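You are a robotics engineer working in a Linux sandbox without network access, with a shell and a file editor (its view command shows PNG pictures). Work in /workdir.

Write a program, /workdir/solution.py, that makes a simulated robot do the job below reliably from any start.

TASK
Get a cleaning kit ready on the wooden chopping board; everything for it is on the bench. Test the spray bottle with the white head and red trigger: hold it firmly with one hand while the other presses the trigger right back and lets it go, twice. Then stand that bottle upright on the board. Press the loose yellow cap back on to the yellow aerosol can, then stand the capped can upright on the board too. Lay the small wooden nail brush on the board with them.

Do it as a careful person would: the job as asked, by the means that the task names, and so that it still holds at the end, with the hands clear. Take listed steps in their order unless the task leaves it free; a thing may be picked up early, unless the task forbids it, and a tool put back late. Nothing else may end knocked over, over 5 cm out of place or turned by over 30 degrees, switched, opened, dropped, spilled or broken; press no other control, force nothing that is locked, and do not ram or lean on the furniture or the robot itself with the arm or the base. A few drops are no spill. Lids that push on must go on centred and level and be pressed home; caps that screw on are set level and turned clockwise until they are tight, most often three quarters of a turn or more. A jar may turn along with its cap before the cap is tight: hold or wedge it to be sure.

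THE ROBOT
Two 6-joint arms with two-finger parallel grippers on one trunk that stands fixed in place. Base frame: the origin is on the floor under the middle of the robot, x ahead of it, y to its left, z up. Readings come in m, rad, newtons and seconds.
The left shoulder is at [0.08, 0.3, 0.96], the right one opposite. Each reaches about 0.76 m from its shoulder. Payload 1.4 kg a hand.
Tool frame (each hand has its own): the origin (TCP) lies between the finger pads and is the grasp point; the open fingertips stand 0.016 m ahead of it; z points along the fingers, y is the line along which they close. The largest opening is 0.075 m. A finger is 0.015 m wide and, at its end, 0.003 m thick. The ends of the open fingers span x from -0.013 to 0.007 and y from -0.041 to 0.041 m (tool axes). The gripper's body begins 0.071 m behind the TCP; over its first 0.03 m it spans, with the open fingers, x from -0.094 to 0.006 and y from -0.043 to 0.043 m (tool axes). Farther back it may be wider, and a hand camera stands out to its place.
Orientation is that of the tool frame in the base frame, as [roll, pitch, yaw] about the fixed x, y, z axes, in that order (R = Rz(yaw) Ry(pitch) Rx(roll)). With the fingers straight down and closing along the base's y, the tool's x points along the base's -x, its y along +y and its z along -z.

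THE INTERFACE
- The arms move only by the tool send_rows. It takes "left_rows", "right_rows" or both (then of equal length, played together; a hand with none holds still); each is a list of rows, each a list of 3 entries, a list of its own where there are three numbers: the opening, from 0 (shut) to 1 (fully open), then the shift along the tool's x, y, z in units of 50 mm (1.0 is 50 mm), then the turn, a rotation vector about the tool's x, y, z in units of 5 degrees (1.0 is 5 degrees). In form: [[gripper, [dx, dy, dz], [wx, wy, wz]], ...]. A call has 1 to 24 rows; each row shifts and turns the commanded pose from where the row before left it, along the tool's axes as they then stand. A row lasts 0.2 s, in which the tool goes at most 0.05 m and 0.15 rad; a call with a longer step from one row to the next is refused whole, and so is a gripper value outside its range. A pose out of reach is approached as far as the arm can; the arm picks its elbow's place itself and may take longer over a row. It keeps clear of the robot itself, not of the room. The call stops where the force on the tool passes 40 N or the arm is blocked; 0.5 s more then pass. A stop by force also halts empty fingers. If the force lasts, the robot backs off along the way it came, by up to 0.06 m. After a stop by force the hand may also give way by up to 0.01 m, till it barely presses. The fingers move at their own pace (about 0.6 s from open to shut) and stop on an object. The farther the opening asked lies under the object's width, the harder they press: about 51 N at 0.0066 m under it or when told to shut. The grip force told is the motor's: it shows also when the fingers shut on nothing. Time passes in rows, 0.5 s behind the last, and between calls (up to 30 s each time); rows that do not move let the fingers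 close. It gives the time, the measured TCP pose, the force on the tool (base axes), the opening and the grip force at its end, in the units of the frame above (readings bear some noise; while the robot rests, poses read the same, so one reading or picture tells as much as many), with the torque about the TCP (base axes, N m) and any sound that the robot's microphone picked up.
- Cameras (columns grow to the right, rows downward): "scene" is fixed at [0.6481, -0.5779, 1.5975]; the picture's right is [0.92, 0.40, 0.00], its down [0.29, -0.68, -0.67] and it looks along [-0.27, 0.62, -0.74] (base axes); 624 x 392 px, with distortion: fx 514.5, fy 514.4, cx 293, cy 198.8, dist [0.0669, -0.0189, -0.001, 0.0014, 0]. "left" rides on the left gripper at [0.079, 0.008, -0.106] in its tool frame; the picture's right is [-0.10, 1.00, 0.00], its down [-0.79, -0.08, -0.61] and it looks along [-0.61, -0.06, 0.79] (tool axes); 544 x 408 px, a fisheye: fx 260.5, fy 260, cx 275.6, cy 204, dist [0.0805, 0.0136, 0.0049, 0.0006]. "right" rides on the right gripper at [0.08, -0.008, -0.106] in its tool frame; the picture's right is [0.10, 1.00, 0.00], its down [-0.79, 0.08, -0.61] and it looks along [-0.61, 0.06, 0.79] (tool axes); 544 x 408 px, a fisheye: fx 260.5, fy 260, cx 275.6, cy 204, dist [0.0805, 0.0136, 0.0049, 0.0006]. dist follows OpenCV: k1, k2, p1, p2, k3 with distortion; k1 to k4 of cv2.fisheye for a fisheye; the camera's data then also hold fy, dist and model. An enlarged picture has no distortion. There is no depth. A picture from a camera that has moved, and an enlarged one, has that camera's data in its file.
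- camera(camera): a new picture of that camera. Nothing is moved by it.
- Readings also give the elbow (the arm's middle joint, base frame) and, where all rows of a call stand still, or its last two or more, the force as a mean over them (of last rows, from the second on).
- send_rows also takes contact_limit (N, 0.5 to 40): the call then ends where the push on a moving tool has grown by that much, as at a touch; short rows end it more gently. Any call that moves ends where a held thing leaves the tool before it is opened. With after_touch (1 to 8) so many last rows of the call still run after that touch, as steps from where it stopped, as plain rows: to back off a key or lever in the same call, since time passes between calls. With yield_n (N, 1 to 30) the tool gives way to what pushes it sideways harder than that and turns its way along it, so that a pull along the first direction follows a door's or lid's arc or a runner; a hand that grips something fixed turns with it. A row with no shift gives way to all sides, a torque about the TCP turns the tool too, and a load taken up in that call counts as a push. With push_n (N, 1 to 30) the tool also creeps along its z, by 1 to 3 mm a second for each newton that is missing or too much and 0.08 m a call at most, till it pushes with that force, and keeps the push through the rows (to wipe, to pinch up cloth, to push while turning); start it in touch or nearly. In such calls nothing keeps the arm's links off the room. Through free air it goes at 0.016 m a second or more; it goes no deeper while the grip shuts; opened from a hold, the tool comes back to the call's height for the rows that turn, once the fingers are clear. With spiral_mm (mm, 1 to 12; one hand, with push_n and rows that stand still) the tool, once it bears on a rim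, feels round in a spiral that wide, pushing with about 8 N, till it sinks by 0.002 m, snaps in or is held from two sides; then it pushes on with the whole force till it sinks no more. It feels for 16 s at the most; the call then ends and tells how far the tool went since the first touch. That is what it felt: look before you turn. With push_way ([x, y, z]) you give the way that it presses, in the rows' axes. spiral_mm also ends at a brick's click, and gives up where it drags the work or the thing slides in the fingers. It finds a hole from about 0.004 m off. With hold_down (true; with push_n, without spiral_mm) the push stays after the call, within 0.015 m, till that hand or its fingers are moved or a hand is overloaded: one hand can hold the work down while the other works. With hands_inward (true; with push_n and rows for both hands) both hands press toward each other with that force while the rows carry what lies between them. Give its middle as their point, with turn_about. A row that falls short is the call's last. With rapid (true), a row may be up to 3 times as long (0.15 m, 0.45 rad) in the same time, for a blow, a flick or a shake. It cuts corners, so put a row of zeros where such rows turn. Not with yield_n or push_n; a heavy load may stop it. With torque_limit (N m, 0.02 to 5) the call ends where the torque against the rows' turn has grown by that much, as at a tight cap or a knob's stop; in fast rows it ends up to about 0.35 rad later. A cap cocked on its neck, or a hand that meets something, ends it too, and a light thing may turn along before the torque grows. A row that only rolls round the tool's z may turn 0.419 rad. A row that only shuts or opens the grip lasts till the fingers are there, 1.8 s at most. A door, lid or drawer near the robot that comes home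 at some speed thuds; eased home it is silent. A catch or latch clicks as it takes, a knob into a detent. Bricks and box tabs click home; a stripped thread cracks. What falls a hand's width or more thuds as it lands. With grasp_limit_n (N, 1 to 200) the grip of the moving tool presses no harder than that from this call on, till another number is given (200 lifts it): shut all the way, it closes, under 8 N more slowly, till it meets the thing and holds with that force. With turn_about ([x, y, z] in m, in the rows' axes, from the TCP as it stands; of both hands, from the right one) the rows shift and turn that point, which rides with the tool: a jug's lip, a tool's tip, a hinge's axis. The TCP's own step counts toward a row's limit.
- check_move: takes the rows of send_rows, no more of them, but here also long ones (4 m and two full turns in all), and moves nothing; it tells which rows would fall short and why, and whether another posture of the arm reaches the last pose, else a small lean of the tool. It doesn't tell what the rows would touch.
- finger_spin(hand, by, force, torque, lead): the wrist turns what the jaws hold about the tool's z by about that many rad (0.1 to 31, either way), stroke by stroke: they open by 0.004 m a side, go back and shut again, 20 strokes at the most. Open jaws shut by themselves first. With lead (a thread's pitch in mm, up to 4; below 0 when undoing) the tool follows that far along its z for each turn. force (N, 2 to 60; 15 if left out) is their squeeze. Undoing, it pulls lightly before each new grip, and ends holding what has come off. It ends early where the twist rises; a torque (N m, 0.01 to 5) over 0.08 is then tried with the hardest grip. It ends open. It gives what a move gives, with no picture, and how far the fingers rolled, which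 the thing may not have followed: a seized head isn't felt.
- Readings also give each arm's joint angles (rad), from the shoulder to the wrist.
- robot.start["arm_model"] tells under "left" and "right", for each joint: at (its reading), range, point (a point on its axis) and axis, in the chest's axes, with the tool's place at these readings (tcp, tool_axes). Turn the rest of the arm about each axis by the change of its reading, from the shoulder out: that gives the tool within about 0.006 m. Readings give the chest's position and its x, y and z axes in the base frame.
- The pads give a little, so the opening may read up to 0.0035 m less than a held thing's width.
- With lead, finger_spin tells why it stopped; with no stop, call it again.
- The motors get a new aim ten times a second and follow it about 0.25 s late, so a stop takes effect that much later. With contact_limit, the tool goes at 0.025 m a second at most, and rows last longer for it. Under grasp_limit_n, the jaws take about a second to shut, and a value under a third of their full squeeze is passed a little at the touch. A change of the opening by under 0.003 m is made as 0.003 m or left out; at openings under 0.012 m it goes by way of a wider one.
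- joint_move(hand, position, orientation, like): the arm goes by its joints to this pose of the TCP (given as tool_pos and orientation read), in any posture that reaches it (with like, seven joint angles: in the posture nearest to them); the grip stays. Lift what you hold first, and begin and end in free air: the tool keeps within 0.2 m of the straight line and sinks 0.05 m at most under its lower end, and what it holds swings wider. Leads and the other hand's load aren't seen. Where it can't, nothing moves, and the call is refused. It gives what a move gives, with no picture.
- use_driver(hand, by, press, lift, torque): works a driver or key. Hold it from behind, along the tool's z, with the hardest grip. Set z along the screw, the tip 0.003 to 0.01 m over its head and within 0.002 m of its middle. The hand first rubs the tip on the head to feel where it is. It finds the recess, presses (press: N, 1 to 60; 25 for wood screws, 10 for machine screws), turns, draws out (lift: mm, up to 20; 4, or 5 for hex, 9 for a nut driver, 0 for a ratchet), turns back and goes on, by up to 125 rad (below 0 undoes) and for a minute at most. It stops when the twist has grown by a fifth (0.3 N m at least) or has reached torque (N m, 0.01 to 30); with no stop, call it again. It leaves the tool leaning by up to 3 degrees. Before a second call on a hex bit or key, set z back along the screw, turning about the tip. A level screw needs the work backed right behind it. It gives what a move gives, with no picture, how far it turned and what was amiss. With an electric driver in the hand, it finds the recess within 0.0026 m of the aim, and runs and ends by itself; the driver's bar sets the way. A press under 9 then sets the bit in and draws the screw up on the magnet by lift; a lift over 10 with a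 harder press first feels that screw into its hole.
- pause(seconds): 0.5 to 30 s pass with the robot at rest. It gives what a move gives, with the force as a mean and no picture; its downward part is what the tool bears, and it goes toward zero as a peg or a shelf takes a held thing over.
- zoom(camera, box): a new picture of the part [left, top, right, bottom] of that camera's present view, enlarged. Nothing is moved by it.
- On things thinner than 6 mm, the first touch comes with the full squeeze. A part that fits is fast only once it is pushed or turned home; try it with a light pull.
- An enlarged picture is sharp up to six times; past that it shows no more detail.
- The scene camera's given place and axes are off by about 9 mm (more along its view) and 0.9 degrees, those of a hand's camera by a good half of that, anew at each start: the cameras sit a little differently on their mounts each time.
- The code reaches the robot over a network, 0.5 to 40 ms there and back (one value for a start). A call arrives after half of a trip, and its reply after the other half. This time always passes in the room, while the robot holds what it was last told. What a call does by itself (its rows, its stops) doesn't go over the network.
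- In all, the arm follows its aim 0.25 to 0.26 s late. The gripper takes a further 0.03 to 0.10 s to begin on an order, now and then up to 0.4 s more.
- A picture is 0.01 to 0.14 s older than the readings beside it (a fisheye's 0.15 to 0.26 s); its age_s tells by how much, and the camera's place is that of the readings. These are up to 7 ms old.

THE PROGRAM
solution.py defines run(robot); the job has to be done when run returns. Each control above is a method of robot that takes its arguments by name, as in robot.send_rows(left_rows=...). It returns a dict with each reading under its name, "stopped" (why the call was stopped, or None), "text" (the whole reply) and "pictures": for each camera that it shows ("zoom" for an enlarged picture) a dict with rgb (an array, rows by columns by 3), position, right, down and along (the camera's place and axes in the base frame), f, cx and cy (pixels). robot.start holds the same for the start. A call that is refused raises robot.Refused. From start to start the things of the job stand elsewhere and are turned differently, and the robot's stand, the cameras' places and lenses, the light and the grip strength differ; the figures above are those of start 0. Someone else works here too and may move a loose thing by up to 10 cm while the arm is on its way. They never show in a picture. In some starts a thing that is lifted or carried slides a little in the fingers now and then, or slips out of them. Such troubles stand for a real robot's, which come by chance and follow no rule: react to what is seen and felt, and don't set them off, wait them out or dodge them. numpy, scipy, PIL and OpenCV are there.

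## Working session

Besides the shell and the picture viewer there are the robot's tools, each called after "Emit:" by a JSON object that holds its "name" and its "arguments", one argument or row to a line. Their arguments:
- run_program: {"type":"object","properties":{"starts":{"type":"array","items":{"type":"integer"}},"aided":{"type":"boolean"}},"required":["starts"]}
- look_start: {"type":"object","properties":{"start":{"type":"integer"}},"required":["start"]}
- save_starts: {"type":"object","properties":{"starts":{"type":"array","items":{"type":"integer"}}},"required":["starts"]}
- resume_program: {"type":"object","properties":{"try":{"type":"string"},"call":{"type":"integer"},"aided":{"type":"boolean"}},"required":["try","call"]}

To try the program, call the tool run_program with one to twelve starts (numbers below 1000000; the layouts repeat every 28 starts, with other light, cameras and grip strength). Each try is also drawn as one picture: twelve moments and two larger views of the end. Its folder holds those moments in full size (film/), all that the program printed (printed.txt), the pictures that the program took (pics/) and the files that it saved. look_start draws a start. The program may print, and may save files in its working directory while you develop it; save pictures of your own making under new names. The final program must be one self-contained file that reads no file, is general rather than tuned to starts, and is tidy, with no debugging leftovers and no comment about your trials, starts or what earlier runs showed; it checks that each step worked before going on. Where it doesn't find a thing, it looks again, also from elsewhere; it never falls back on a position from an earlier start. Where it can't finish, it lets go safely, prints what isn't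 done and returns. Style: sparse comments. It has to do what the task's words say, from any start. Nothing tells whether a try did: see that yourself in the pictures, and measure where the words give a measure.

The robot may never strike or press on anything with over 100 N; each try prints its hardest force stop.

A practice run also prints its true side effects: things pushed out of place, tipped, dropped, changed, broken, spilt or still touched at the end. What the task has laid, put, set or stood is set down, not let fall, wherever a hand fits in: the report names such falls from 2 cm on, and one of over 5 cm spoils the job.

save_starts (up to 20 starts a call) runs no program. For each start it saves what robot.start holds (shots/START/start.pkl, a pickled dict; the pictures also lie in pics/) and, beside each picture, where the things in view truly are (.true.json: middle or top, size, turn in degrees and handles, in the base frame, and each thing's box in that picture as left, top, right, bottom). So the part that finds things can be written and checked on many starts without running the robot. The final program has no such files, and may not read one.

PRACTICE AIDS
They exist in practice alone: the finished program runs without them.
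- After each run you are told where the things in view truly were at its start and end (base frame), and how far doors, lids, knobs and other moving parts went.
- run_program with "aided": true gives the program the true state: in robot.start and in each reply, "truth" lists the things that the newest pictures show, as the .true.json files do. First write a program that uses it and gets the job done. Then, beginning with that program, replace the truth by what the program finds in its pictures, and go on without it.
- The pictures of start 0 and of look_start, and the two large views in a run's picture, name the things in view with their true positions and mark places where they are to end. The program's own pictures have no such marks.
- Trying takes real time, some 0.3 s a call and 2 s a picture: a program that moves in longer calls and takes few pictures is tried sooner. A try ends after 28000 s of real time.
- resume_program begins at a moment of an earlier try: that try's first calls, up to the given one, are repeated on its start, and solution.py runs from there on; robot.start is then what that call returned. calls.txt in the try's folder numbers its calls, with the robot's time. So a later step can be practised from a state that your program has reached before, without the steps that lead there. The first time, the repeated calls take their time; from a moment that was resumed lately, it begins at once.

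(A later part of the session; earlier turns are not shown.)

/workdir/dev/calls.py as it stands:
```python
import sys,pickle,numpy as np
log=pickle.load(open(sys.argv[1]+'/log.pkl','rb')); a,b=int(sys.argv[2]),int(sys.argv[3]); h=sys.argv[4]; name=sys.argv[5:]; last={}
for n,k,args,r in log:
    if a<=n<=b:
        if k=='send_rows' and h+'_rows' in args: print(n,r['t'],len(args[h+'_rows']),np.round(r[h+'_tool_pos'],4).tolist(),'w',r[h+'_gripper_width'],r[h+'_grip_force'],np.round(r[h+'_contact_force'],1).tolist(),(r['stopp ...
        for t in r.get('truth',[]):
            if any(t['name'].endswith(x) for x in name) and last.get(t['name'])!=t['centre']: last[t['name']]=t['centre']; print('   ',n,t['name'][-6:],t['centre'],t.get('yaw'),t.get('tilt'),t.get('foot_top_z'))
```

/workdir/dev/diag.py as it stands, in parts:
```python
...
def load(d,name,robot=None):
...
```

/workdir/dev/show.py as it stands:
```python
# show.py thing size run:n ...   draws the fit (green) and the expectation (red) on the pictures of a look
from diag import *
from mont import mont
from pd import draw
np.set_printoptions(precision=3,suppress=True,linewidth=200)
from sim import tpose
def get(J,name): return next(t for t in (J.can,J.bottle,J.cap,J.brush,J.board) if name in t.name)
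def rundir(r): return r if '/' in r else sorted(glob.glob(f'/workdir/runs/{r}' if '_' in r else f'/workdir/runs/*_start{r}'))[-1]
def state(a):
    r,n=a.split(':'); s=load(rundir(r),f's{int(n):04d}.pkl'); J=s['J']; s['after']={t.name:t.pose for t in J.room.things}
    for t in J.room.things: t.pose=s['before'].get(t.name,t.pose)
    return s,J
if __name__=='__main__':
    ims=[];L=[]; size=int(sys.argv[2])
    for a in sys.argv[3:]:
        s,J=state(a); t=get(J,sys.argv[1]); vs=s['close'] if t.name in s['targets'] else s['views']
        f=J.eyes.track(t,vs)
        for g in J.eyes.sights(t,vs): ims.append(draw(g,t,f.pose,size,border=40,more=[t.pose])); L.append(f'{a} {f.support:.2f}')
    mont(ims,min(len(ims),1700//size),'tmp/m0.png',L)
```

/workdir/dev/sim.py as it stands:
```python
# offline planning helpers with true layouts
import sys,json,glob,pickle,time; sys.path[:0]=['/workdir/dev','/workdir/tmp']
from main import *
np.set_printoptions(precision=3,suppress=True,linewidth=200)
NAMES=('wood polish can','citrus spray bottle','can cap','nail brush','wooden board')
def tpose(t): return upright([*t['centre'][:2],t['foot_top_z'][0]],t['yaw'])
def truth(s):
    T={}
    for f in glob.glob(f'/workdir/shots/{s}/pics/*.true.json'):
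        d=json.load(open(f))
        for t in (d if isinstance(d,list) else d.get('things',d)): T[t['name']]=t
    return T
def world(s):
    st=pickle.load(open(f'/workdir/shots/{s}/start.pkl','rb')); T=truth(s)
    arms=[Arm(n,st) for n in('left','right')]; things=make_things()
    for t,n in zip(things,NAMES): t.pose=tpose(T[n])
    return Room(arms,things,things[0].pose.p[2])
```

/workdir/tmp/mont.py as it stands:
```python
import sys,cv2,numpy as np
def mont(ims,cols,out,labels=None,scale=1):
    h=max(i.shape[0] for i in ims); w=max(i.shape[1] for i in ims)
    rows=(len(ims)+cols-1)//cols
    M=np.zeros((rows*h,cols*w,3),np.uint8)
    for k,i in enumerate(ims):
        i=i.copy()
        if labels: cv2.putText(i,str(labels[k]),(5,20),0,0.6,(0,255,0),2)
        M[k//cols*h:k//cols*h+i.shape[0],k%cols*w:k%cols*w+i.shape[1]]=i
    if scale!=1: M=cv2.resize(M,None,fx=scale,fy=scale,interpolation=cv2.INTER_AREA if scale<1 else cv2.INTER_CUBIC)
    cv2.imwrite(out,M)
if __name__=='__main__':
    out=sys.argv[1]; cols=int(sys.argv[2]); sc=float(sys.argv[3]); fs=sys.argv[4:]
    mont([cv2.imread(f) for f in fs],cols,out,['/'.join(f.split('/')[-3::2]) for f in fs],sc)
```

Emit:
{"name": "run_program", "arguments": {
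  "starts": [82,84,87,88,89,102,104,90,91,92],
  "aided": true
}}

```text
start 82: the program ran to its end; ended at 273 s after 290 calls; force stops 0; side effects: none; picture: runs/023_start82/film.png
truly, at the start (base frame, m): citrus spray bottle middle [0.634, -0.103, 0.967], turned 6.0 degrees; citrus spray trigger middle [0.618, -0.105, 1.065], turned to -0.0 degrees (shut 0.0, open 19.0); board top [0.581, 0.143, 0.89], turned -84.0 degrees; wood polish can middle [0.502, -0.065, 0.977], turned -120.0 degrees; nail brush middle [0.542, 0.349, 0.885], turned -136.0 degrees; can cap middle [0.557, -0.192, 0.888], turned -84.0 degrees; wooden board middle [0.581, 0.143, 0.879], turned -84.0 degrees; bench left drawer middle [0.621, 0.373, 0.743], slid to 0.0 (shut 0.0, open 0.32); wood polish button middle [0.502, -0.065, 1.096], slid to -0.0 (shut 0.0, open 0.003); wooden spoon middle [0.66, -0.502, 0.875], turned -84.0 degrees; bench middle drawer middle [0.668, -0.074, 0.743], slid to 0.0 (shut 0.0, open 0.32); spray head middle [0.645, -0.102, 0.997], turned 6.0 degrees; dinner plate middle [0.81, 0.268, 0.88], turned -84.0 degrees; bench right drawer middle [0.716, -0.522, 0.743], slid to 0.0 (shut 0.0, open 0.32); lot card middle [0.836, -0.318, 0.868], turned -95.0 degrees
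truly, at the end (base frame, m): citrus spray bottle middle [0.616, 0.121, 0.989], turned 66.0 degrees; citrus spray trigger middle [0.609, 0.107, 1.087], turned to -0.0 degrees (shut 0.0, open 19.0); board top [0.581, 0.143, 0.89], turned -84.0 degrees; wood polish can middle [0.547, 0.054, 0.999], turned -133.0 degrees; nail brush middle [0.548, 0.232, 0.907], turned -177.0 degrees; can cap middle [0.547, 0.054, 1.113], turned -83.0 degrees; spray head middle [0.621, 0.132, 1.019], turned 66.0 degrees; wooden board middle [0.581, 0.143, 0.879], turned -84.0 degrees
truly, parts that move: citrus spray trigger turns from 0 (shut) to 19 (open) degrees: -0 at the start, -0 to 19 on the way, -0 at the end; bench left drawer slides from 0 (shut) to 320 (open) mm: 0 at the start, 0 to 0 on the way, 0 at the end; wood polish button slides from 0 (shut) to 3 (open) mm: -0 at the start, -0 to -0 on the way, -0 at the end; bench middle drawer slides from 0 (shut) to 320 (open) mm: 0 at the start, 0 to 0 on the way, 0 at the end; bench right drawer slides from 0 (shut) to 320 (open) mm: 0 at the start, 0 to 0 on the way, 0 at the end
the hands clear 284 268.3
  290 check_kit: | BOARD s0.81 n327 d2.0 m2 e[-1 1 -0] y0  (can 0.58/460 tle 0.57/339 ush 0.44/148)
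DONE 290 272.4
real 706

start 84: the program ran to its end; ended at 289 s after 312 calls; force stops 0; side effects: none; picture: runs/023_start84/film.png
truly, at the start (base frame, m): citrus spray bottle middle [0.616, -0.23, 0.968], turned -5.0 degrees; citrus spray trigger middle [0.6, -0.229, 1.066], turned to -0.0 degrees (shut 0.0, open 19.0); board top [0.585, -0.003, 0.89], turned 166.0 degrees; wood polish can middle [0.494, -0.203, 0.978], turned -162.0 degrees; nail brush middle [0.565, 0.22, 0.885], turned 149.0 degrees; can cap middle [0.524, -0.303, 0.888], turned -95.0 degrees; wood polish button middle [0.494, -0.203, 1.096], slid to -0.0 (shut 0.0, open 0.003); bench middle drawer middle [0.655, -0.208, 0.743], slid to 0.0 (shut 0.0, open 0.32); spray head middle [0.627, -0.231, 0.998], turned -5.0 degrees; bench left drawer middle [0.691, 0.24, 0.743], slid to 0.0 (shut 0.0, open 0.32); wooden board middle [0.585, -0.003, 0.879], turned 166.0 degrees; wooden spoon middle [0.568, -0.627, 0.876], turned -95.0 degrees; lot card middle [0.775, -0.479, 0.869], turned -106.0 degrees; bench right drawer middle [0.619, -0.657, 0.743], slid to 0.0 (shut 0.0, open 0.32)
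truly, at the end (base frame, m): citrus spray bottle middle [0.636, 0.012, 0.99], turned 7.0 degrees; citrus spray trigger middle [0.62, 0.01, 1.088], turned to -0.0 degrees (shut 0.0, open 19.0); board top [0.585, -0.003, 0.89], turned 166.0 degrees; wood polish can middle [0.644, -0.06, 1.0], turned -116.0 degrees; nail brush middle [0.527, 0.036, 0.907], turned 123.0 degrees; can cap middle [0.644, -0.06, 1.114], turned -44.0 degrees; spray head middle [0.647, 0.014, 1.02], turned 7.0 degrees; wooden board middle [0.585, -0.003, 0.879], turned 166.0 degrees
truly, parts that move: citrus spray trigger turns from 0 (shut) to 19 (open) degrees: -0 at the start, -0 to 19 on the way, -0 at the end; wood polish button slides from 0 (shut) to 3 (open) mm: -0 at the start, -0 to -0 on the way, -0 at the end; bench middle drawer slides from 0 (shut) to 320 (open) mm: 0 at the start, 0 to 0 on the way, 0 at the end; bench left drawer slides from 0 (shut) to 320 (open) mm: 0 at the start, 0 to 0 on the way, 0 at the end; bench right drawer slides from 0 (shut) to 320 (open) mm: 0 at the start, 0 to 0 on the way, 0 at the end; spray starch button slides from 0 (shut) to 3 (open) mm: -0 at the start, -0 to -0 on the way, -0 at the end
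the hands clear 306 284.1
  312 check_kit: | BOARD s0.87 n318 d1.9 m0 e[-1 1 -2] y0  (can 0.59/252 tle 0.57/424 ush 0.50/145)
DONE 312 288.4
real 732

start 87: the program ran to its end; ended at 242 s after 263 calls; force stops 0; side effects: none; picture: runs/023_start87/film.png
truly, at the start (base frame, m): citrus spray bottle middle [0.636, -0.142, 0.957], turned 5.0 degrees; citrus spray trigger middle [0.62, -0.144, 1.054], turned to -0.0 degrees (shut 0.0, open 19.0); board top [0.555, 0.078, 0.879], turned -97.0 degrees; wood polish can middle [0.53, -0.136, 0.966], turned 135.0 degrees; nail brush middle [0.58, 0.283, 0.874], turned 166.0 degrees; can cap middle [0.558, -0.23, 0.877], turned -85.0 degrees; wooden board middle [0.555, 0.078, 0.868], turned -97.0 degrees; bench left drawer middle [0.631, 0.334, 0.732], slid to 0.0 (shut 0.0, open 0.32); wood polish button middle [0.53, -0.136, 1.085], slid to -0.0 (shut 0.0, open 0.003); spray head middle [0.648, -0.141, 0.986], turned 5.0 degrees; bench middle drawer middle [0.671, -0.114, 0.732], slid to 0.0 (shut 0.0, open 0.32); wooden spoon middle [0.656, -0.542, 0.865], turned -85.0 degrees; dinner plate middle [0.818, 0.225, 0.869], turned -85.0 degrees; bench right drawer middle [0.711, -0.562, 0.732], slid to 0.0 (shut 0.0, open 0.32); lot card middle [0.835, -0.361, 0.857], turned -96.0 degrees
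truly, at the end (base frame, m): citrus spray bottle middle [0.571, 0.061, 0.979], turned 3.0 degrees; citrus spray trigger middle [0.555, 0.06, 1.076], turned to -0.0 degrees (shut 0.0, open 19.0); board top [0.555, 0.078, 0.879], turned -97.0 degrees; wood polish can middle [0.505, 0.004, 0.988], turned 141.0 degrees; nail brush middle [0.559, 0.171, 0.896], turned 174.0 degrees; can cap middle [0.505, 0.004, 1.102], turned -67.0 degrees; spray head middle [0.583, 0.062, 1.008], turned 3.0 degrees; wooden board middle [0.555, 0.078, 0.868], turned -97.0 degrees
truly, parts that move: citrus spray trigger turns from 0 (shut) to 19 (open) degrees: -0 at the start, -0 to 19 on the way, -0 at the end; bench left drawer slides from 0 (shut) to 320 (open) mm: 0 at the start, 0 to 0 on the way, 0 at the end; wood polish button slides from 0 (shut) to 3 (open) mm: -0 at the start, -0 to -0 on the way, -0 at the end; bench middle drawer slides from 0 (shut) to 320 (open) mm: 0 at the start, 0 to 0 on the way, 0 at the end; bench right drawer slides from 0 (shut) to 320 (open) mm: 0 at the start, 0 to 0 on the way, 0 at the end
he hands clear 257 237.4
  263 check_kit: | BOARD s0.88 n321 d1.9 m1 e[-0 -0 -1] y0  (can 0.67/452 tle 0.57/404 ush 0.61/113)
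DONE 263 241.4
real 628

start 88: the program ran to its end; ended at 259 s after 284 calls; force stops 0; side effects: none; picture: runs/023_start88/film.png
truly, at the start (base frame, m): citrus spray bottle middle [0.579, -0.135, 0.953], turned 0.0 degrees; citrus spray trigger middle [0.563, -0.135, 1.051], turned to -0.0 degrees (shut 0.0, open 19.0); board top [0.551, 0.115, 0.875], turned -90.0 degrees; wood polish can middle [0.478, -0.104, 0.963], turned -109.0 degrees; nail brush middle [0.534, 0.395, 0.87], turned 6.0 degrees; can cap middle [0.493, -0.215, 0.873], turned -90.0 degrees; wooden board middle [0.551, 0.115, 0.864], turned -90.0 degrees; bench left drawer middle [0.612, 0.341, 0.728], slid to 0.0 (shut 0.0, open 0.32); wood polish button middle [0.478, -0.104, 1.081], slid to -0.0 (shut 0.0, open 0.003); wooden spoon middle [0.566, -0.535, 0.861], turned -90.0 degrees; spray head middle [0.591, -0.135, 0.983], turned 0.0 degrees; bench middle drawer middle [0.616, -0.109, 0.728], slid to 0.0 (shut 0.0, open 0.32); lot card middle [0.76, -0.368, 0.853], turned -101.0 degrees; bench right drawer middle [0.62, -0.559, 0.728], slid to 0.0 (shut 0.0, open 0.32); dinner plate middle [0.79, 0.217, 0.865], turned -90.0 degrees
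truly, at the end (base frame, m): citrus spray bottle middle [0.589, 0.081, 0.975], turned 66.0 degrees; citrus spray trigger middle [0.582, 0.066, 1.073], turned to -0.0 degrees (shut 0.0, open 19.0); board top [0.551, 0.115, 0.875], turned -90.0 degrees; wood polish can middle [0.511, 0.035, 0.985], turned -128.0 degrees; nail brush middle [0.529, 0.202, 0.892], turned -1.0 degrees; can cap middle [0.511, 0.035, 1.099], turned -93.0 degrees; spray head middle [0.593, 0.091, 1.005], turned 66.0 degrees; wooden board middle [0.551, 0.115, 0.864], turned -90.0 degrees
truly, parts that move: citrus spray trigger turns from 0 (shut) to 19 (open) degrees: -0 at the start, -0 to 19 on the way, -0 at the end; bench left drawer slides from 0 (shut) to 320 (open) mm: 0 at the start, 0 to 0 on the way, 0 at the end; wood polish button slides from 0 (shut) to 3 (open) mm: -0 at the start, -0 to -0 on the way, -0 at the end; bench middle drawer slides from 0 (shut) to 320 (open) mm: 0 at the start, 0 to 0 on the way, 0 at the end; bench right drawer slides from 0 (shut) to 320 (open) mm: 0 at the start, 0 to 0 on the way, 0 at the end; spray starch button slides from 0 (shut) to 3 (open) mm: -0 at the start, -0 to -0 on the way, -0 at the end
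the hands clear 278 254.5
  284 check_kit: | BOARD s0.86 n322 d1.9 m0 e[-1 0 -0] y1  (can 0.62/462 tle 0.63/443 ush 0.68/127)
DONE 284 258.7
real 661

start 89: the program ran to its end; ended at 247 s after 274 calls; force stops 0; side effects: none; picture: runs/023_start89/film.png
truly, at the start (base frame, m): citrus spray bottle middle [0.587, -0.114, 0.952], turned 5.0 degrees; citrus spray trigger middle [0.571, -0.116, 1.05], turned to -0.0 degrees (shut 0.0, open 19.0); board top [0.515, 0.14, 0.874], turned 73.0 degrees; wood polish can middle [0.459, -0.081, 0.962], turned 164.0 degrees; nail brush middle [0.556, 0.385, 0.869], turned -70.0 degrees; can cap middle [0.508, -0.201, 0.872], turned -85.0 degrees; wooden board middle [0.515, 0.14, 0.863], turned 73.0 degrees; bench left drawer middle [0.585, 0.362, 0.728], slid to 0.0 (shut 0.0, open 0.32); wood polish button middle [0.459, -0.081, 1.08], slid to -0.0 (shut 0.0, open 0.003); wooden spoon middle [0.603, -0.514, 0.86], turned -85.0 degrees; spray head middle [0.598, -0.113, 0.982], turned 5.0 degrees; bench middle drawer middle [0.622, -0.086, 0.728], slid to 0.0 (shut 0.0, open 0.32); dinner plate middle [0.772, 0.252, 0.865], turned -85.0 degrees; bench right drawer middle [0.658, -0.535, 0.728], slid to 0.0 (shut 0.0, open 0.32); lot card middle [0.784, -0.334, 0.853], turned -96.0 degrees
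truly, at the end (base frame, m): citrus spray bottle middle [0.531, 0.064, 0.974], turned 63.0 degrees; citrus spray trigger middle [0.524, 0.05, 1.072], turned to -0.0 degrees (shut 0.0, open 19.0); board top [0.515, 0.14, 0.874], turned 73.0 degrees; wood polish can middle [0.452, 0.078, 0.984], turned 168.0 degrees; nail brush middle [0.533, 0.215, 0.891], turned -18.0 degrees; can cap middle [0.452, 0.078, 1.098], turned -63.0 degrees; spray head middle [0.536, 0.075, 1.004], turned 63.0 degrees; wooden board middle [0.515, 0.14, 0.863], turned 73.0 degrees
truly, parts that move: citrus spray trigger turns from 0 (shut) to 19 (open) degrees: -0 at the start, -0 to 19 on the way, -0 at the end; bench left drawer slides from 0 (shut) to 320 (open) mm: 0 at the start, 0 to 0 on the way, 0 at the end; wood polish button slides from 0 (shut) to 3 (open) mm: -0 at the start, -0 to -0 on the way, -0 at the end; bench middle drawer slides from 0 (shut) to 320 (open) mm: 0 at the start, 0 to 0 on the way, 0 at the end; bench right drawer slides from 0 (shut) to 320 (open) mm: 0 at the start, 0 to 0 on the way, 0 at the end
 the hands clear 268 242.6
  274 check_kit: | BOARD s0.87 n278 d1.9 m1 e[1 -0 0] y-0  (can 0.60/362 tle 0.64/488 ush 0.67/81)
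DONE 274 246.6
real 662

start 102: the program ran to its end; ended at 252 s after 275 calls; force stops 0; side effects: none; picture: runs/023_start102/film.png
truly, at the start (base frame, m): citrus spray bottle middle [0.635, -0.195, 0.964], turned -1.0 degrees; citrus spray trigger middle [0.618, -0.195, 1.062], turned to -0.0 degrees (shut 0.0, open 19.0); board top [0.628, 0.027, 0.886], turned 87.0 degrees; wood polish can middle [0.521, -0.188, 0.974], turned 29.0 degrees; nail brush middle [0.607, 0.317, 0.881], turned -28.0 degrees; can cap middle [0.548, -0.274, 0.884], turned -91.0 degrees; wood polish button middle [0.521, -0.188, 1.092], slid to -0.0 (shut 0.0, open 0.003); bench left drawer middle [0.676, 0.28, 0.739], slid to 0.0 (shut 0.0, open 0.32); bench middle drawer middle [0.672, -0.17, 0.739], slid to 0.0 (shut 0.0, open 0.32); spray head middle [0.646, -0.195, 0.994], turned -1.0 degrees; wooden board middle [0.628, 0.027, 0.875], turned 87.0 degrees; wooden spoon middle [0.614, -0.595, 0.872], turned -91.0 degrees; lot card middle [0.811, -0.432, 0.864], turned -102.0 degrees; bench right drawer middle [0.667, -0.62, 0.739], slid to 0.0 (shut 0.0, open 0.32)
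truly, at the end (base frame, m): citrus spray bottle middle [0.663, 0.009, 0.986], turned 61.0 degrees; citrus spray trigger middle [0.655, -0.005, 1.084], turned to -0.0 degrees (shut 0.0, open 19.0); board top [0.628, 0.027, 0.886], turned 87.0 degrees; wood polish can middle [0.586, -0.05, 0.996], turned 52.0 degrees; nail brush middle [0.62, 0.117, 0.903], turned -4.0 degrees; can cap middle [0.586, -0.05, 1.11], turned -55.0 degrees; spray head middle [0.668, 0.019, 1.016], turned 61.0 degrees; wooden board middle [0.628, 0.027, 0.875], turned 87.0 degrees
truly, parts that move: citrus spray trigger turns from 0 (shut) to 19 (open) degrees: -0 at the start, -0 to 19 on the way, -0 at the end; wood polish button slides from 0 (shut) to 3 (open) mm: -0 at the start, -0 to -0 on the way, -0 at the end; bench left drawer slides from 0 (shut) to 320 (open) mm: 0 at the start, 0 to 0 on the way, 0 at the end; bench middle drawer slides from 0 (shut) to 320 (open) mm: 0 at the start, 0 to 0 on the way, 0 at the end; bench right drawer slides from 0 (shut) to 320 (open) mm: 0 at the start, 0 to 0 on the way, 0 at the end
he hands clear 269 247.1
  275 check_kit: | BOARD s0.76 n328 d2.1 m1 e[-2 0 -1] y-1  (can 0.66/492 tle 0.60/302 ush 0.57/148)
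DONE 275 251.6
real 648

start 104: the program ran to its end; ended at 250 s after 281 calls; force stops 0; side effects: none; picture: runs/023_start104/film.png
truly, at the start (base frame, m): citrus spray bottle middle [0.569, -0.176, 0.957], turned -4.0 degrees; citrus spray trigger middle [0.553, -0.175, 1.055], turned to -0.0 degrees (shut 0.0, open 19.0); board top [0.525, 0.042, 0.879], turned 80.0 degrees; wood polish can middle [0.474, -0.157, 0.966], turned -110.0 degrees; nail brush middle [0.508, 0.321, 0.874], turned 56.0 degrees; can cap middle [0.478, -0.251, 0.877], turned -94.0 degrees; wood polish button middle [0.474, -0.157, 1.085], slid to -0.0 (shut 0.0, open 0.003); bench left drawer middle [0.638, 0.295, 0.732], slid to 0.0 (shut 0.0, open 0.32); wooden board middle [0.525, 0.042, 0.868], turned 80.0 degrees; spray head middle [0.581, -0.177, 0.987], turned -4.0 degrees; bench middle drawer middle [0.608, -0.154, 0.732], slid to 0.0 (shut 0.0, open 0.32); wooden spoon middle [0.526, -0.574, 0.865], turned -94.0 degrees; lot card middle [0.732, -0.423, 0.857], turned -105.0 degrees; bench right drawer middle [0.578, -0.603, 0.732], slid to 0.0 (shut 0.0, open 0.32); dinner plate middle [0.806, 0.158, 0.869], turned -94.0 degrees; slate middle [0.789, -0.091, 0.861], turned -94.0 degrees
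truly, at the end (base frame, m): citrus spray bottle middle [0.549, 0.011, 0.979], turned 50.0 degrees; citrus spray trigger middle [0.539, -0.001, 1.077], turned to -0.0 degrees (shut 0.0, open 19.0); board top [0.525, 0.042, 0.879], turned 80.0 degrees; wood polish can middle [0.467, -0.029, 0.988], turned -104.0 degrees; nail brush middle [0.507, 0.119, 0.896], turned -54.0 degrees; can cap middle [0.467, -0.029, 1.102], turned -70.0 degrees; spray head middle [0.557, 0.02, 1.009], turned 50.0 degrees; wooden board middle [0.525, 0.042, 0.868], turned 80.0 degrees
truly, parts that move: citrus spray trigger turns from 0 (shut) to 19 (open) degrees: -0 at the start, -0 to 19 on the way, -0 at the end; wood polish button slides from 0 (shut) to 3 (open) mm: -0 at the start, -0 to -0 on the way, -0 at the end; bench left drawer slides from 0 (shut) to 320 (open) mm: 0 at the start, 0 to 0 on the way, 0 at the end; bench middle drawer slides from 0 (shut) to 320 (open) mm: 0 at the start, 0 to 0 on the way, 0 at the end; bench right drawer slides from 0 (shut) to 320 (open) mm: 0 at the start, 0 to 0 on the way, 0 at the end; hand vacuum power button slides from 0 (shut) to 2 (open) mm: -0 at the start, -0 to -0 on the way, -0 at the end
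 the hands clear 273 245.3
  281 check_kit: | BOARD s0.86 n319 d1.8 m1 e[-2 0 0] y0  (can 0.69/459 tle 0.68/491 ush 0.62/113)
DONE 281 249.3
real 640

start 90: the program ran to its end; ended at 249 s after 280 calls; force stops 0; side effects: none; picture: runs/023_start90/film.png
truly, at the start (base frame, m): citrus spray bottle middle [0.617, -0.156, 0.969], turned -3.0 degrees; citrus spray trigger middle [0.601, -0.155, 1.067], turned to -0.0 degrees (shut 0.0, open 19.0); board top [0.579, 0.144, 0.892], turned -113.0 degrees; wood polish can middle [0.491, -0.075, 0.979], turned -6.0 degrees; nail brush middle [0.547, 0.387, 0.886], turned -49.0 degrees; can cap middle [0.527, -0.231, 0.889], turned -93.0 degrees; wooden board middle [0.579, 0.144, 0.881], turned -113.0 degrees; bench left drawer middle [0.68, 0.316, 0.745], slid to 0.0 (shut 0.0, open 0.32); wood polish button middle [0.491, -0.075, 1.097], slid to -0.0 (shut 0.0, open 0.003); wooden spoon middle [0.579, -0.555, 0.877], turned -93.0 degrees; bench middle drawer middle [0.655, -0.133, 0.745], slid to 0.0 (shut 0.0, open 0.32); spray head middle [0.629, -0.157, 0.999], turned -3.0 degrees; bench right drawer middle [0.631, -0.582, 0.745], slid to 0.0 (shut 0.0, open 0.32); lot card middle [0.783, -0.4, 0.87], turned -104.0 degrees
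truly, at the end (base frame, m): citrus spray bottle middle [0.519, 0.111, 0.991], turned 65.0 degrees; citrus spray trigger middle [0.512, 0.096, 1.089], turned to -0.0 degrees (shut 0.0, open 19.0); board top [0.579, 0.144, 0.891], turned -113.0 degrees; wood polish can middle [0.585, 0.056, 1.001], turned 35.0 degrees; nail brush middle [0.601, 0.228, 0.908], turned -20.0 degrees; spray head middle [0.524, 0.121, 1.021], turned 65.0 degrees; can cap middle [0.585, 0.056, 1.115], turned -33.0 degrees; wooden board middle [0.579, 0.144, 0.88], turned -113.0 degrees
truly, parts that move: citrus spray trigger turns from 0 (shut) to 19 (open) degrees: -0 at the start, -0 to 19 on the way, -0 at the end; bench left drawer slides from 0 (shut) to 320 (open) mm: 0 at the start, 0 to 0 on the way, 0 at the end; wood polish button slides from 0 (shut) to 3 (open) mm: -0 at the start, -0 to -0 on the way, -0 at the end; bench middle drawer slides from 0 (shut) to 320 (open) mm: 0 at the start, 0 to 0 on the way, 0 at the end; bench right drawer slides from 0 (shut) to 320 (open) mm: 0 at the start, 0 to 0 on the way, 0 at the end; spray starch button slides from 0 (shut) to 3 (open) mm: -0 at the start, -0 to -0 on the way, -0 at the end
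 the hands clear 274 244.3
  280 check_kit: | BOARD s0.88 n261 d2.0 m1 e[-1 1 -1] y0  (can 0.53/261 tle 0.61/571 ush 0.66/92)
DONE 280 248.8
real 650

start 91: the program ran to its end; ended at 247 s after 274 calls; force stops 0; side effects: none; picture: runs/023_start91/film.png
truly, at the start (base frame, m): citrus spray bottle middle [0.633, -0.179, 0.957], turned 0.0 degrees; citrus spray trigger middle [0.617, -0.179, 1.055], turned to -0.0 degrees (shut 0.0, open 19.0); board top [0.606, 0.071, 0.879], turned -90.0 degrees; wood polish can middle [0.506, -0.168, 0.967], turned 150.0 degrees; nail brush middle [0.634, 0.283, 0.874], turned -55.0 degrees; can cap middle [0.547, -0.259, 0.877], turned -90.0 degrees; wood polish button middle [0.506, -0.168, 1.085], slid to -0.0 (shut 0.0, open 0.003); bench left drawer middle [0.669, 0.296, 0.733], slid to 0.0 (shut 0.0, open 0.32); wooden board middle [0.606, 0.071, 0.868], turned -90.0 degrees; spray head middle [0.645, -0.179, 0.987], turned 0.0 degrees; bench middle drawer middle [0.67, -0.154, 0.733], slid to 0.0 (shut 0.0, open 0.32); wooden spoon middle [0.618, -0.579, 0.865], turned -90.0 degrees; lot card middle [0.813, -0.413, 0.858], turned -101.0 degrees; bench right drawer middle [0.672, -0.604, 0.733], slid to 0.0 (shut 0.0, open 0.32)
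truly, at the end (base frame, m): citrus spray bottle middle [0.635, 0.07, 0.979], turned 48.0 degrees; citrus spray trigger middle [0.624, 0.058, 1.077], turned to -0.0 degrees (shut 0.0, open 19.0); board top [0.606, 0.071, 0.879], turned -90.0 degrees; wood polish can middle [0.57, -0.004, 0.989], turned -159.0 degrees; nail brush middle [0.577, 0.146, 0.896], turned -36.0 degrees; can cap middle [0.57, -0.004, 1.103], turned -34.0 degrees; spray head middle [0.643, 0.079, 1.009], turned 48.0 degrees; wooden board middle [0.606, 0.071, 0.868], turned -90.0 degrees
truly, parts that move: citrus spray trigger turns from 0 (shut) to 19 (open) degrees: -0 at the start, -0 to 19 on the way, -0 at the end; wood polish button slides from 0 (shut) to 3 (open) mm: -0 at the start, -0 to -0 on the way, -0 at the end; bench left drawer slides from 0 (shut) to 320 (open) mm: 0 at the start, 0 to 0 on the way, 0 at the end; bench middle drawer slides from 0 (shut) to 320 (open) mm: 0 at the start, 0 to 0 on the way, 0 at the end; bench right drawer slides from 0 (shut) to 320 (open) mm: 0 at the start, 0 to 0 on the way, 0 at the end
 the hands clear 268 242.6
  274 check_kit: | BOARD s0.86 n333 d2.0 m1 e[-1 1 0] y0  (can 0.65/490 tle 0.61/295 ush 0.63/138)
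DONE 274 246.8
real 670

start 92: the program ran to its end; ended at 316 s after 366 calls; force stops 0; side effects: none; picture: runs/023_start92/film.png
truly, at the start (base frame, m): citrus spray bottle middle [0.614, -0.146, 0.961], turned 1.0 degrees; citrus spray trigger middle [0.598, -0.147, 1.059], turned to -0.0 degrees (shut 0.0, open 19.0); board top [0.57, 0.134, 0.883], turned -83.0 degrees; wood polish can middle [0.559, -0.067, 0.97], turned 164.0 degrees; nail brush middle [0.563, 0.335, 0.878], turned 3.0 degrees; can cap middle [0.53, -0.228, 0.881], turned -89.0 degrees; wooden board middle [0.57, 0.134, 0.872], turned -83.0 degrees; bench left drawer middle [0.639, 0.33, 0.736], slid to 0.0 (shut 0.0, open 0.32); wooden spoon middle [0.607, -0.546, 0.869], turned -89.0 degrees; spray head middle [0.625, -0.146, 0.991], turned 1.0 degrees; bench middle drawer middle [0.65, -0.12, 0.736], slid to 0.0 (shut 0.0, open 0.32); wood polish button middle [0.559, -0.067, 1.089], slid to -0.0 (shut 0.0, open 0.003); bench right drawer middle [0.661, -0.57, 0.736], slid to 0.0 (shut 0.0, open 0.32); lot card middle [0.798, -0.377, 0.861], turned -100.0 degrees; dinner plate middle [0.819, 0.209, 0.873], turned -89.0 degrees
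truly, at the end (base frame, m): citrus spray bottle middle [0.599, 0.056, 0.983], turned 24.0 degrees; citrus spray trigger middle [0.584, 0.049, 1.081], turned to -0.0 degrees (shut 0.0, open 19.0); board top [0.57, 0.134, 0.883], turned -83.0 degrees; wood polish can middle [0.539, 0.114, 0.992], turned 163.0 degrees; nail brush middle [0.561, 0.295, 0.879], turned 13.0 degrees; wooden board middle [0.57, 0.134, 0.872], turned -83.0 degrees; bench left drawer middle [0.639, 0.33, 0.736], slid to 0.0 (shut 0.0, open 0.32); can cap middle [0.539, 0.114, 1.106], turned -87.0 degrees; spray head middle [0.61, 0.06, 1.013], turned 24.0 degrees; dinner plate middle [0.819, 0.209, 0.873], turned -89.0 degrees
truly, parts that move: citrus spray trigger turns from 0 (shut) to 19 (open) degrees: -0 at the start, -0 to 19 on the way, -0 at the end; bench left drawer slides from 0 (shut) to 320 (open) mm: 0 at the start, 0 to 0 on the way, 0 at the end; bench middle drawer slides from 0 (shut) to 320 (open) mm: 0 at the start, 0 to 0 on the way, 0 at the end; wood polish button slides from 0 (shut) to 3 (open) mm: -0 at the start, -0 to -0 on the way, -0 at the end; bench right drawer slides from 0 (shut) to 320 (open) mm: 0 at the start, 0 to 0 on the way, 0 at the end; spray starch button slides from 0 (shut) to 3 (open) mm: -0 at the start, -0 to -0 on the way, -0 at the end
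 | NAIL BRUSH s0.24 n129 d6.0 m5 e[-7 -11 -4] y-3 tilt 0/90  (can 0.59/388 tle 0.49/203 ard 0.61/265)
GAVE UP the nail brush isn't seen well
real 766
```

```bash
cd /workdir && grep -E "Trying|stopped|thud" runs/023*/out.txt | cut -c1-150 | uniq -c; grep -A26 "lay the nail" runs/023_start92/out.txt | cut -c1-190; cat > dev/capstat.py <<'E'
import sys,pickle,numpy as np
for d in sys.argv[1:]:
    log=pickle.load(open(d+'/log.pkl','rb')); T={}; hist=[]
    for n,k,a,r in log:
        for t in r.get('truth',[]): T[t['name']]=t
        hist.append((n,k,a,dict(T)))
        if 'snap' in r['text']:
            i=len(hist)-1; c=0
            while hist[i][1]=='send_rows' and len(hist[i][2].get('right_rows',[]))==2: i-=1; c+=1
            t=hist[i][3]; print(d[-9:],'snap at',2+3*c,'N off',(1e3*(np.array(t['can cap']['centre'])-t['wood polish can']['centre'])).round())
E
dev/py dev/capstat.py runs/023* runs/022_start{85,86,101,109}
```

```text
      1 runs/023_start82/out.txt:Trying again: the cap won't centre on the can.
      1 runs/023_start84/out.txt:Trying again: the can has moved.
      1 runs/023_start84/out.txt:Trying again: the cap won't centre on the can.
      1 runs/023_start92/out.txt:   !! 257 ['stopped in row 7 (left hand): the held thing left the tool; the commanded pose is now the measured one']
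      1 runs/023_start92/out.txt:Trying again: the nail brush slipped out of the fingers.
      6 runs/023_start92/out.txt:Trying again: the nail brush isn't seen well.
== lay the nail brush on the board 232 215.9
  236 go<take<put_on_board:  (can 0.62/429 tle 0.55/222 ush 0.81/128 ard 0.78/323)
  241 take<put_on_board: | NAIL BRUSH s0.83 n131 d1.9 m1 e[0 -2 -3] y-1  (can 0.56/347 tle 0.50/287 ard 0.79/257)
  244 take<put_on_board: | NAIL BRUSH s0.72 n64 d2.1 m3 e[3 -2 -4] y1  (can 0.00/0 tle 0.36/46 ard 0.58/47)
  251 take<put_on_board: | NAIL BRUSH* s0.72 n75 d2.1 m2 e[2 -2 -3] y1 tilt 1/1  (can 0.52/261 tle 0.53/248 ard 0.62/242)
  256 put_on_board: | BOARD s0.71 n262 d1.5 m1 e[-1 -0 -2] y0  (can 0.44/258 tle 0.48/338)
   !! 257 ['stopped in row 7 (left hand): the held thing left the tool; the commanded pose is now the measured one']
Trying again: the nail brush slipped out of the fingers.
      search nail brush (0.14,) True [-0.014  0.058 -0.022] e[-3 -7 -4] y-3 tilt 0/90
  267 look_for_missing<recover: | NAIL BRUSH s0.03 n99 d6.5 m64 e[-3 -7 -4] y-3 tilt 0/90  (can 0.61/438 tle 0.58/242 ard 0.67/325)
      search nail brush (0.14,) True [0. 0. 0.] e[-3 -7 -4] y-3 tilt 0/90
  271 go<take<put_on_board:  (can 0.63/507 tle 0.55/253 ush 0.30/123 ard 0.67/326)
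      search nail brush (0.14,) True [-0.006 -0.003  0.   ] e[-8 -10 -4] y-1 tilt 0/90
  276 take<put_on_board: | NAIL BRUSH s0.30 n122 d6.2 m6 e[-8 -10 -4] y-1 tilt 0/90  (can 0.61/416 tle 0.52/206 ard 0.74/255)
Trying again: the nail brush isn't seen well.
      search nail brush (0.14,) True [ 0.006  0.003 -0.   ] e[-3 -7 -4] y-2 tilt 0/90
  282 look_for_missing<recover: | NAIL BRUSH s0.23 n126 d6.5 m6 e[-3 -7 -4] y-2 tilt 0/90  (can 0.56/382 tle 0.56/230 ard 0.69/324)
      search nail brush (0.14,) True [0. 0. 0.] e[-3 -7 -4] y-2 tilt 0/90
  286 go<take<put_on_board:  (can 0.67/514 tle 0.57/264 ush 0.42/125 ard 0.68/325)
      search nail brush (0.14,) True [-0.003 -0.004  0.   ] e[-6 -10 -4] y-3 tilt 0/90
  291 take<put_on_board: | NAIL BRUSH s0.25 n128 d6.0 m5 e[-6 -10 -4] y-3 tilt 0/90  (can 0.61/391 tle 0.50/191 ard 0.58/266)
Trying again: the nail brush isn't seen well.
      search nail brush (0.14,) True [ 0.003  0.004 -0.   ] e[-3 -7 -4] y-2 tilt 0/90
  297 look_for_missing<recover: | NAIL BRUSH s0.20 n125 d6.5 m5 e[-3 -7 -4] y-2 tilt 0/90  (can 0.56/382 tle 0.56/228 ard 0.68/325)
      search nail brush (0.14,) True [0. 0. 0.] e[-3 -7 -4] y-2 tilt 0/90
  301 go<take<put_on_board:  (can 0.65/514 tle 0.55/280 ush 0.36/125 ard 0.70/326)
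      search nail brush (0.14,) True [-0.004 -0.003 -0.   ] e[-7 -10 -4] y-2 tilt 0/90
_start102 snap at 14 N off [  0.  -1. 115.]
_start104 snap at 14 N off [  0.   0. 116.]
3_start82 snap at 14 N off [  0.   0. 115.]
3_start84 snap at 14 N off [  0.   0. 115.]
3_start87 snap at 14 N off [  0.   0. 116.]
3_start88 snap at 17 N off [  0.   0. 115.]
3_start89 snap at 14 N off [ -1.   1. 115.]
3_start90 snap at 14 N off [  0.   0. 115.]
3_start91 snap at 14 N off [ -1.   0. 115.]
3_start92 snap at 14 N off [  1.   0. 116.]
2_start85 snap at 17 N off [  0.   0. 116.]
2_start86 snap at 14 N off [  0.   1. 115.]
_start101 snap at 14 N off [  0.   0. 115.]
_start109 snap at 14 N off [ -1.   0. 115.]
```

```bash
cd /workdir && for s in 82 84; do grep -B5 -A2 "Trying" runs/023_start$s/out.txt | cut -c1-150; echo; done; dev/py dev/calls.py runs/023_start92 245 260 left brush | cut -c1-170; dev/py dev/show.py brush 400 92:267 92:276
```

```text
  137 take<seat_cap<cap_can: | CAP s0.78 n58 d2.6 m0 e[-1 2 -1]  (can 0.67/81 tle 0.66/310 ush 0.00/0 ard 0.66/49)
  144 take<seat_cap<cap_can: | CAP* s0.87 n71 d2.0 m1 e[-1 2 -1]  (can 0.66/146 tle 0.72/606 ush 0.00/0 ard 0.82/160)
  150 go<seat_cap<cap_can: | CAP* s0.76 n75 d2.1 m1 e[1 1 -1]  (can 0.61/322 tle 0.64/509 ush 0.00/0 ard 0.78/101)
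  155 seat_cap<cap_can: | CAN s0.63 n234 d1.9 m1 e[1 2 -1] | CAP* s0.87 n79 d1.0 m1 e[2 2 -2]  (tle 0.67/260 ush 0.00/0 ard 0.82/71)
  161 seat_cap<cap_can: | CAN s0.68 n210 d2.1 m1 e[0 2 -1] | CAP* s0.86 n76 d1.0 m2 e[2 2 -2]  (tle 0.66/260 ush 0.00/0 ard 0.79/67)
Trying again: the cap won't centre on the can.
  174 seat_cap<cap_can: | CAN s0.63 n232 d1.9 m2 e[0 2 -1] | CAP* s0.88 n98 d1.0 m2 e[2 2 -2] tilt 0/2  (tle 0.67/262 ush 0.00/0 ard 0.83/79)
  180 seat_cap<cap_can: | CAN s0.67 n209 d2.1 m1 e[-0 3 -1] | CAP* s0.86 n78 d1.0 m1 e[1 3 -2] tilt 0/1  (tle 0.67/262 ush 0.00/0 ard 0.83/76)

== test the spray bottle 33 29.7
  37 go<take<make_way<test_bottle:  (can 0.59/511 tle 0.64/528 cap 0.78/60 ush 0.55/74 ard 0.75/306)
  41 take<make_way<test_bottle: | CAN s0.69 n442 d1.8 m1 e[2 2 -3]  (tle 0.64/455 cap 0.46/14 ush 0.36/68 ard 0.80/307)
  43 take<make_way<test_bottle: | CAN s0.52 n101 d2.0 m2 e[4 2 -3]  (tle 0.59/67 cap 0.34/8 ush 0.43/34 ard 0.78/87)
  49 take<make_way<test_bottle: | CAN* s0.46 n212 d2.0 m57 e[6 -0 -0] tilt 2/1  (tle 0.66/405 cap 0.00/0 ush 0.52/17 ard 0.67/187)
Trying again: the can has moved.
  59 take<make_way<test_bottle: | CAN s0.66 n444 d1.8 m6 e[2 3 -3]  (tle 0.64/484 cap 0.57/21 ush 0.32/63 ard 0.78/303)
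  61 take<make_way<test_bottle: | CAN s0.61 n100 d2.0 m1 e[3 3 -3]  (tle 0.58/65 cap 0.41/11 ush 0.36/32 ard 0.78/85)
--
  161 take<seat_cap<cap_can: | CAP* s0.86 n67 d1.8 m1 e[-1 4 -1]  (can 0.56/165 tle 0.66/513 ush 0.58/21 ard 0.78/237)
  167 go<seat_cap<cap_can: | CAP* s0.83 n76 d1.8 m2 e[1 4 -2]  (can 0.62/325 tle 0.59/401 ush 0.00/0 ard 0.67/157)
  172 seat_cap<cap_can: | CAN s0.67 n240 d1.9 m1 e[3 5 -3] | CAP* s0.86 n79 d1.0 m2 e[5 5 -2] tilt 1/0  (tle 0.64/292 ush 0.00/0 ard 0.68/115)
  178 seat_cap<cap_can: | CAN s0.61 n213 d2.2 m1 e[3 5 -2] | CAP* s0.88 n77 d1.0 m0 e[4 4 -3] tilt 0/1  (tle 0.63/292 ush 0.00/0 ard 0.67/113)
  187 seat_cap<cap_can: | CAN s0.72 n153 d2.2 m1 e[2 5 -1] | CAP* s0.84 n78 d1.0 m4 e[3 5 -2]  (tle 0.64/292 ush 0.00/0 ard 0.69/109)
Trying again: the cap won't centre on the can.
  195 seat_cap<cap_can: | CAN s0.65 n242 d1.9 m1 e[2 5 -2] | CAP* s0.89 n100 d1.0 m1 e[5 5 -3] tilt 0/1  (tle 0.65/284 ush 0.00/0 ard 0.71/122)
  201 seat_cap<cap_can: | CAN s0.65 n218 d2.1 m1 e[2 5 -1] | CAP* s0.87 n78 d1.0 m0 e[4 5 -2] tilt 0/1  (tle 0.65/284 ush 0.00/0 ard 0.73/122)

245 229.1 4 [0.5653, 0.3335, 0.8949] w 0.035 56.2 [-0.9, -0.8, -0.2] 
    245  brush [0.563, 0.334, 0.878] 3.0 0 [0.861, 0.895]
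246 230.2 3 [0.5653, 0.3336, 0.8951] w 0.035 56.2 [0.9, -0.4, 0.4] 
247 231.7 5 [0.5613, 0.3349, 0.9136] w 0.035 55.4 [0.5, -0.4, -2.3] 
    247  brush [0.559, 0.334, 0.896] 2.0 1 [0.878, 0.914]
257 236.0 8 [0.5711, 0.2304, 0.9467] w 0.0 41.1 [0.9, -0.4, -0.2] stopped in row 7 (left hand): 
    257  brush [0.561, 0.295, 0.879] 13.0 90 [0.861, 0.897]
258 237.1 3 [0.5711, 0.2304, 0.9466] w 0.0 41.3 [0.1, -0.2, -0.2] 
259 238.8 4 [0.5711, 0.2305, 0.9466] w 0.0598 0.0 [0.7, 0.5, 0.4] 
260 240.9 8 [0.5335, 0.2302, 1.0138] w 0.0598 0.0 [0.2, -0.3, -3.1] 
```

View /workdir/tmp/m0.png

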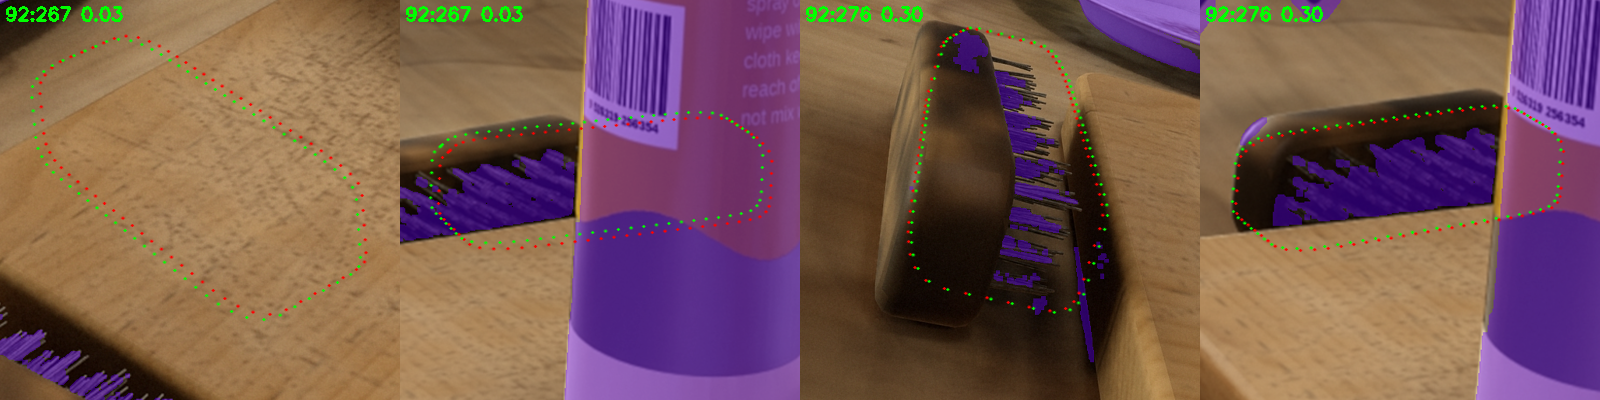

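```bash
cd /workdir && dev/py dev/calls.py runs/023_start82 155 190 right can cap | cut -c1-130; dev/py dev/calls.py runs/023_start84 172 192 right can cap | cut -c1-130
```

```text
    155 sh can [0.55, -0.323, 0.977] -150.0 0 [0.868, 1.087]
    155 an cap [0.549, -0.323, 1.139] -99.0 0 [1.119, 1.159]
156 154.9 5 [0.5486, -0.3235, 1.1285] w 0.056 12.0 [9.5, 0.6, 6.9] 
    156 an cap [0.549, -0.324, 1.121] -99.0 0 [1.101, 1.141]
157 156.4 5 [0.5495, -0.3237, 1.1132] w 0.056 11.6 [7.4, -0.2, 5.4] 
    157 an cap [0.55, -0.324, 1.106] -99.0 0 [1.085, 1.126]
162 158.5 6 [0.5477, -0.3211, 1.1019] w 0.056 12.2 [8.9, -1.1, 5.7] 
    162 sh can [0.549, -0.323, 0.977] -150.0 0 [0.868, 1.087]
    162 an cap [0.548, -0.323, 1.094] -99.0 1 [1.074, 1.115]
163 160.9 9 [0.5481, -0.3239, 1.1008] w 0.056 12.1 [6.0, 0.7, 3.0] 
    163 an cap [0.549, -0.324, 1.094] -100.0 1 [1.073, 1.114]
164 163.2 9 [0.5476, -0.3206, 1.1016] w 0.056 11.5 [6.7, 0.1, 3.3] 
    164 sh can [0.549, -0.322, 0.977] -150.0 0 [0.868, 1.087]
    164 an cap [0.548, -0.322, 1.094] -99.0 1 [1.074, 1.115]
165 165.5 9 [0.549, -0.3237, 1.102] w 0.056 11.9 [5.1, 0.2, 2.8] 
    165 an cap [0.55, -0.323, 1.095] -99.0 1 [1.074, 1.115]
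166 167.8 9 [0.5488, -0.3203, 1.1017] w 0.056 11.7 [5.8, 0.0, 3.8] 
    166 sh can [0.549, -0.321, 0.977] -150.0 0 [0.868, 1.087]
    166 an cap [0.549, -0.321, 1.094] -100.0 1 [1.074, 1.115]
167 170.2 9 [0.5474, -0.3253, 1.1019] w 0.0559 11.2 [4.9, 0.1, 2.8] 
    167 an cap [0.548, -0.325, 1.095] -100.0 2 [1.074, 1.115]
168 172.5 9 [0.5476, -0.3253, 1.1508] w 0.0559 11.0 [-4.5, 0.5, -4.1] 
    168 an cap [0.548, -0.325, 1.144] -101.0 2 [1.122, 1.165]
170 174.7 3 [0.5483, -0.3207, 1.1506] w 0.0559 12.1 [-3.4, 0.4, -2.3] 
    170 an cap [0.548, -0.323, 1.144] -100.0 2 [1.123, 1.164]
175 176.9 6 [0.5476, -0.3182, 1.1275] w 0.0559 11.2 [5.2, -0.3, 4.3] 
    175 an cap [0.548, -0.32, 1.12] -100.0 1 [1.099, 1.141]
176 178.4 4 [0.5477, -0.3182, 1.1142] w 0.0559 11.5 [9.3, -1.2, 6.2] 
    176 an cap [0.548, -0.32, 1.106] -100.0 1 [1.086, 1.127]
181 180.6 6 [0.5471, -0.3212, 1.1022] w 0.056 12.5 [6.0, -0.2, 3.9] 
    181 an cap [0.548, -0.321, 1.095] -100.0 2 [1.073, 1.116]
182 182.9 9 [0.5476, -0.3181, 1.1017] w 0.0559 11.5 [4.0, -0.2, 2.6] 
    182 sh can [0.549, -0.32, 0.977] -150.0 0 [0.868, 1.087]
    182 an cap [0.548, -0.32, 1.094] -101.0 3 [1.072, 1.115]
187 184.5 3 [0.5477, -0.319, 1.1009] w 0.0559 11.7 [1.0, -1.2, 0.1] 
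    187 an cap [0.548, -0.32, 1.093] -101.0 3 [1.072, 1.115]
188 186.0 4 [0.5468, -0.3185, 1.1037] w 0.0749 0.0 [-1.3, -0.3, -2.4] 
    188 an cap [0.549, -0.32, 1.092] -101.0 0 [1.072, 1.112]
189 188.2 8 [0.4909, -0.3173, 1.1592] w 0.0749 0.1 [0.8, 0.7, -4.1] 
    172 sh can [0.502, -0.433, 0.978] 172.0 0 [0.868, 1.088]
    172 an cap [0.504, -0.434, 1.14] -112.0 0 [1.12, 1.161]
173 173.8 5 [0.5012, -0.4329, 1.1292] w 0.056 13.0 [6.4, -1.4, 4.8] 
    173 an cap [0.5, -0.433, 1.122] -111.0 0 [1.102, 1.142]
174 175.3 5 [0.5018, -0.4327, 1.1145] w 0.056 12.6 [4.9, -0.8, 2.4] 
    174 an cap [0.501, -0.432, 1.108] -111.0 1 [1.087, 1.128]
179 177.5 6 [0.5008, -0.4351, 1.1003] w 0.056 12.7 [4.0, -0.8, 2.1] 
    179 an cap [0.5, -0.435, 1.093] -111.0 0 [1.073, 1.113]
180 180.3 9 [0.5025, -0.4304, 1.101] w 0.055 14.6 [3.9, -1.0, 2.7] 
    180 an cap [0.499, -0.431, 1.094] -117.0 1 [1.073, 1.115]
181 182.7 9 [0.5011, -0.4357, 1.1017] w 0.055 13.7 [4.7, -1.7, 2.8] 
    181 an cap [0.498, -0.435, 1.094] -117.0 0 [1.074, 1.115]
182 185.0 9 [0.5028, -0.4306, 1.1004] w 0.055 14.2 [4.3, -0.7, 2.2] 
    182 an cap [0.499, -0.431, 1.093] -116.0 1 [1.073, 1.114]
183 187.3 9 [0.5015, -0.4347, 1.1006] w 0.055 14.8 [3.4, -1.1, 3.3] 
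    183 an cap [0.498, -0.434, 1.093] -117.0 0 [1.073, 1.114]
188 190.1 9 [0.5048, -0.4317, 1.1013] w 0.055 13.7 [4.1, -1.6, 3.6] 
    188 sh can [0.501, -0.433, 0.978] 172.0 0 [0.868, 1.087]
    188 an cap [0.501, -0.433, 1.094] -117.0 1 [1.073, 1.115]
189 192.5 9 [0.5042, -0.4315, 1.1513] w 0.055 15.0 [-5.8, 1.6, -6.3] 
    189 an cap [0.5, -0.433, 1.145] -117.0 2 [1.124, 1.166]
191 194.7 3 [0.5037, -0.4354, 1.1464] w 0.055 14.3 [2.8, 0.2, 2.2] 
    191 an cap [0.5, -0.435, 1.14] -117.0 1 [1.119, 1.16]
```

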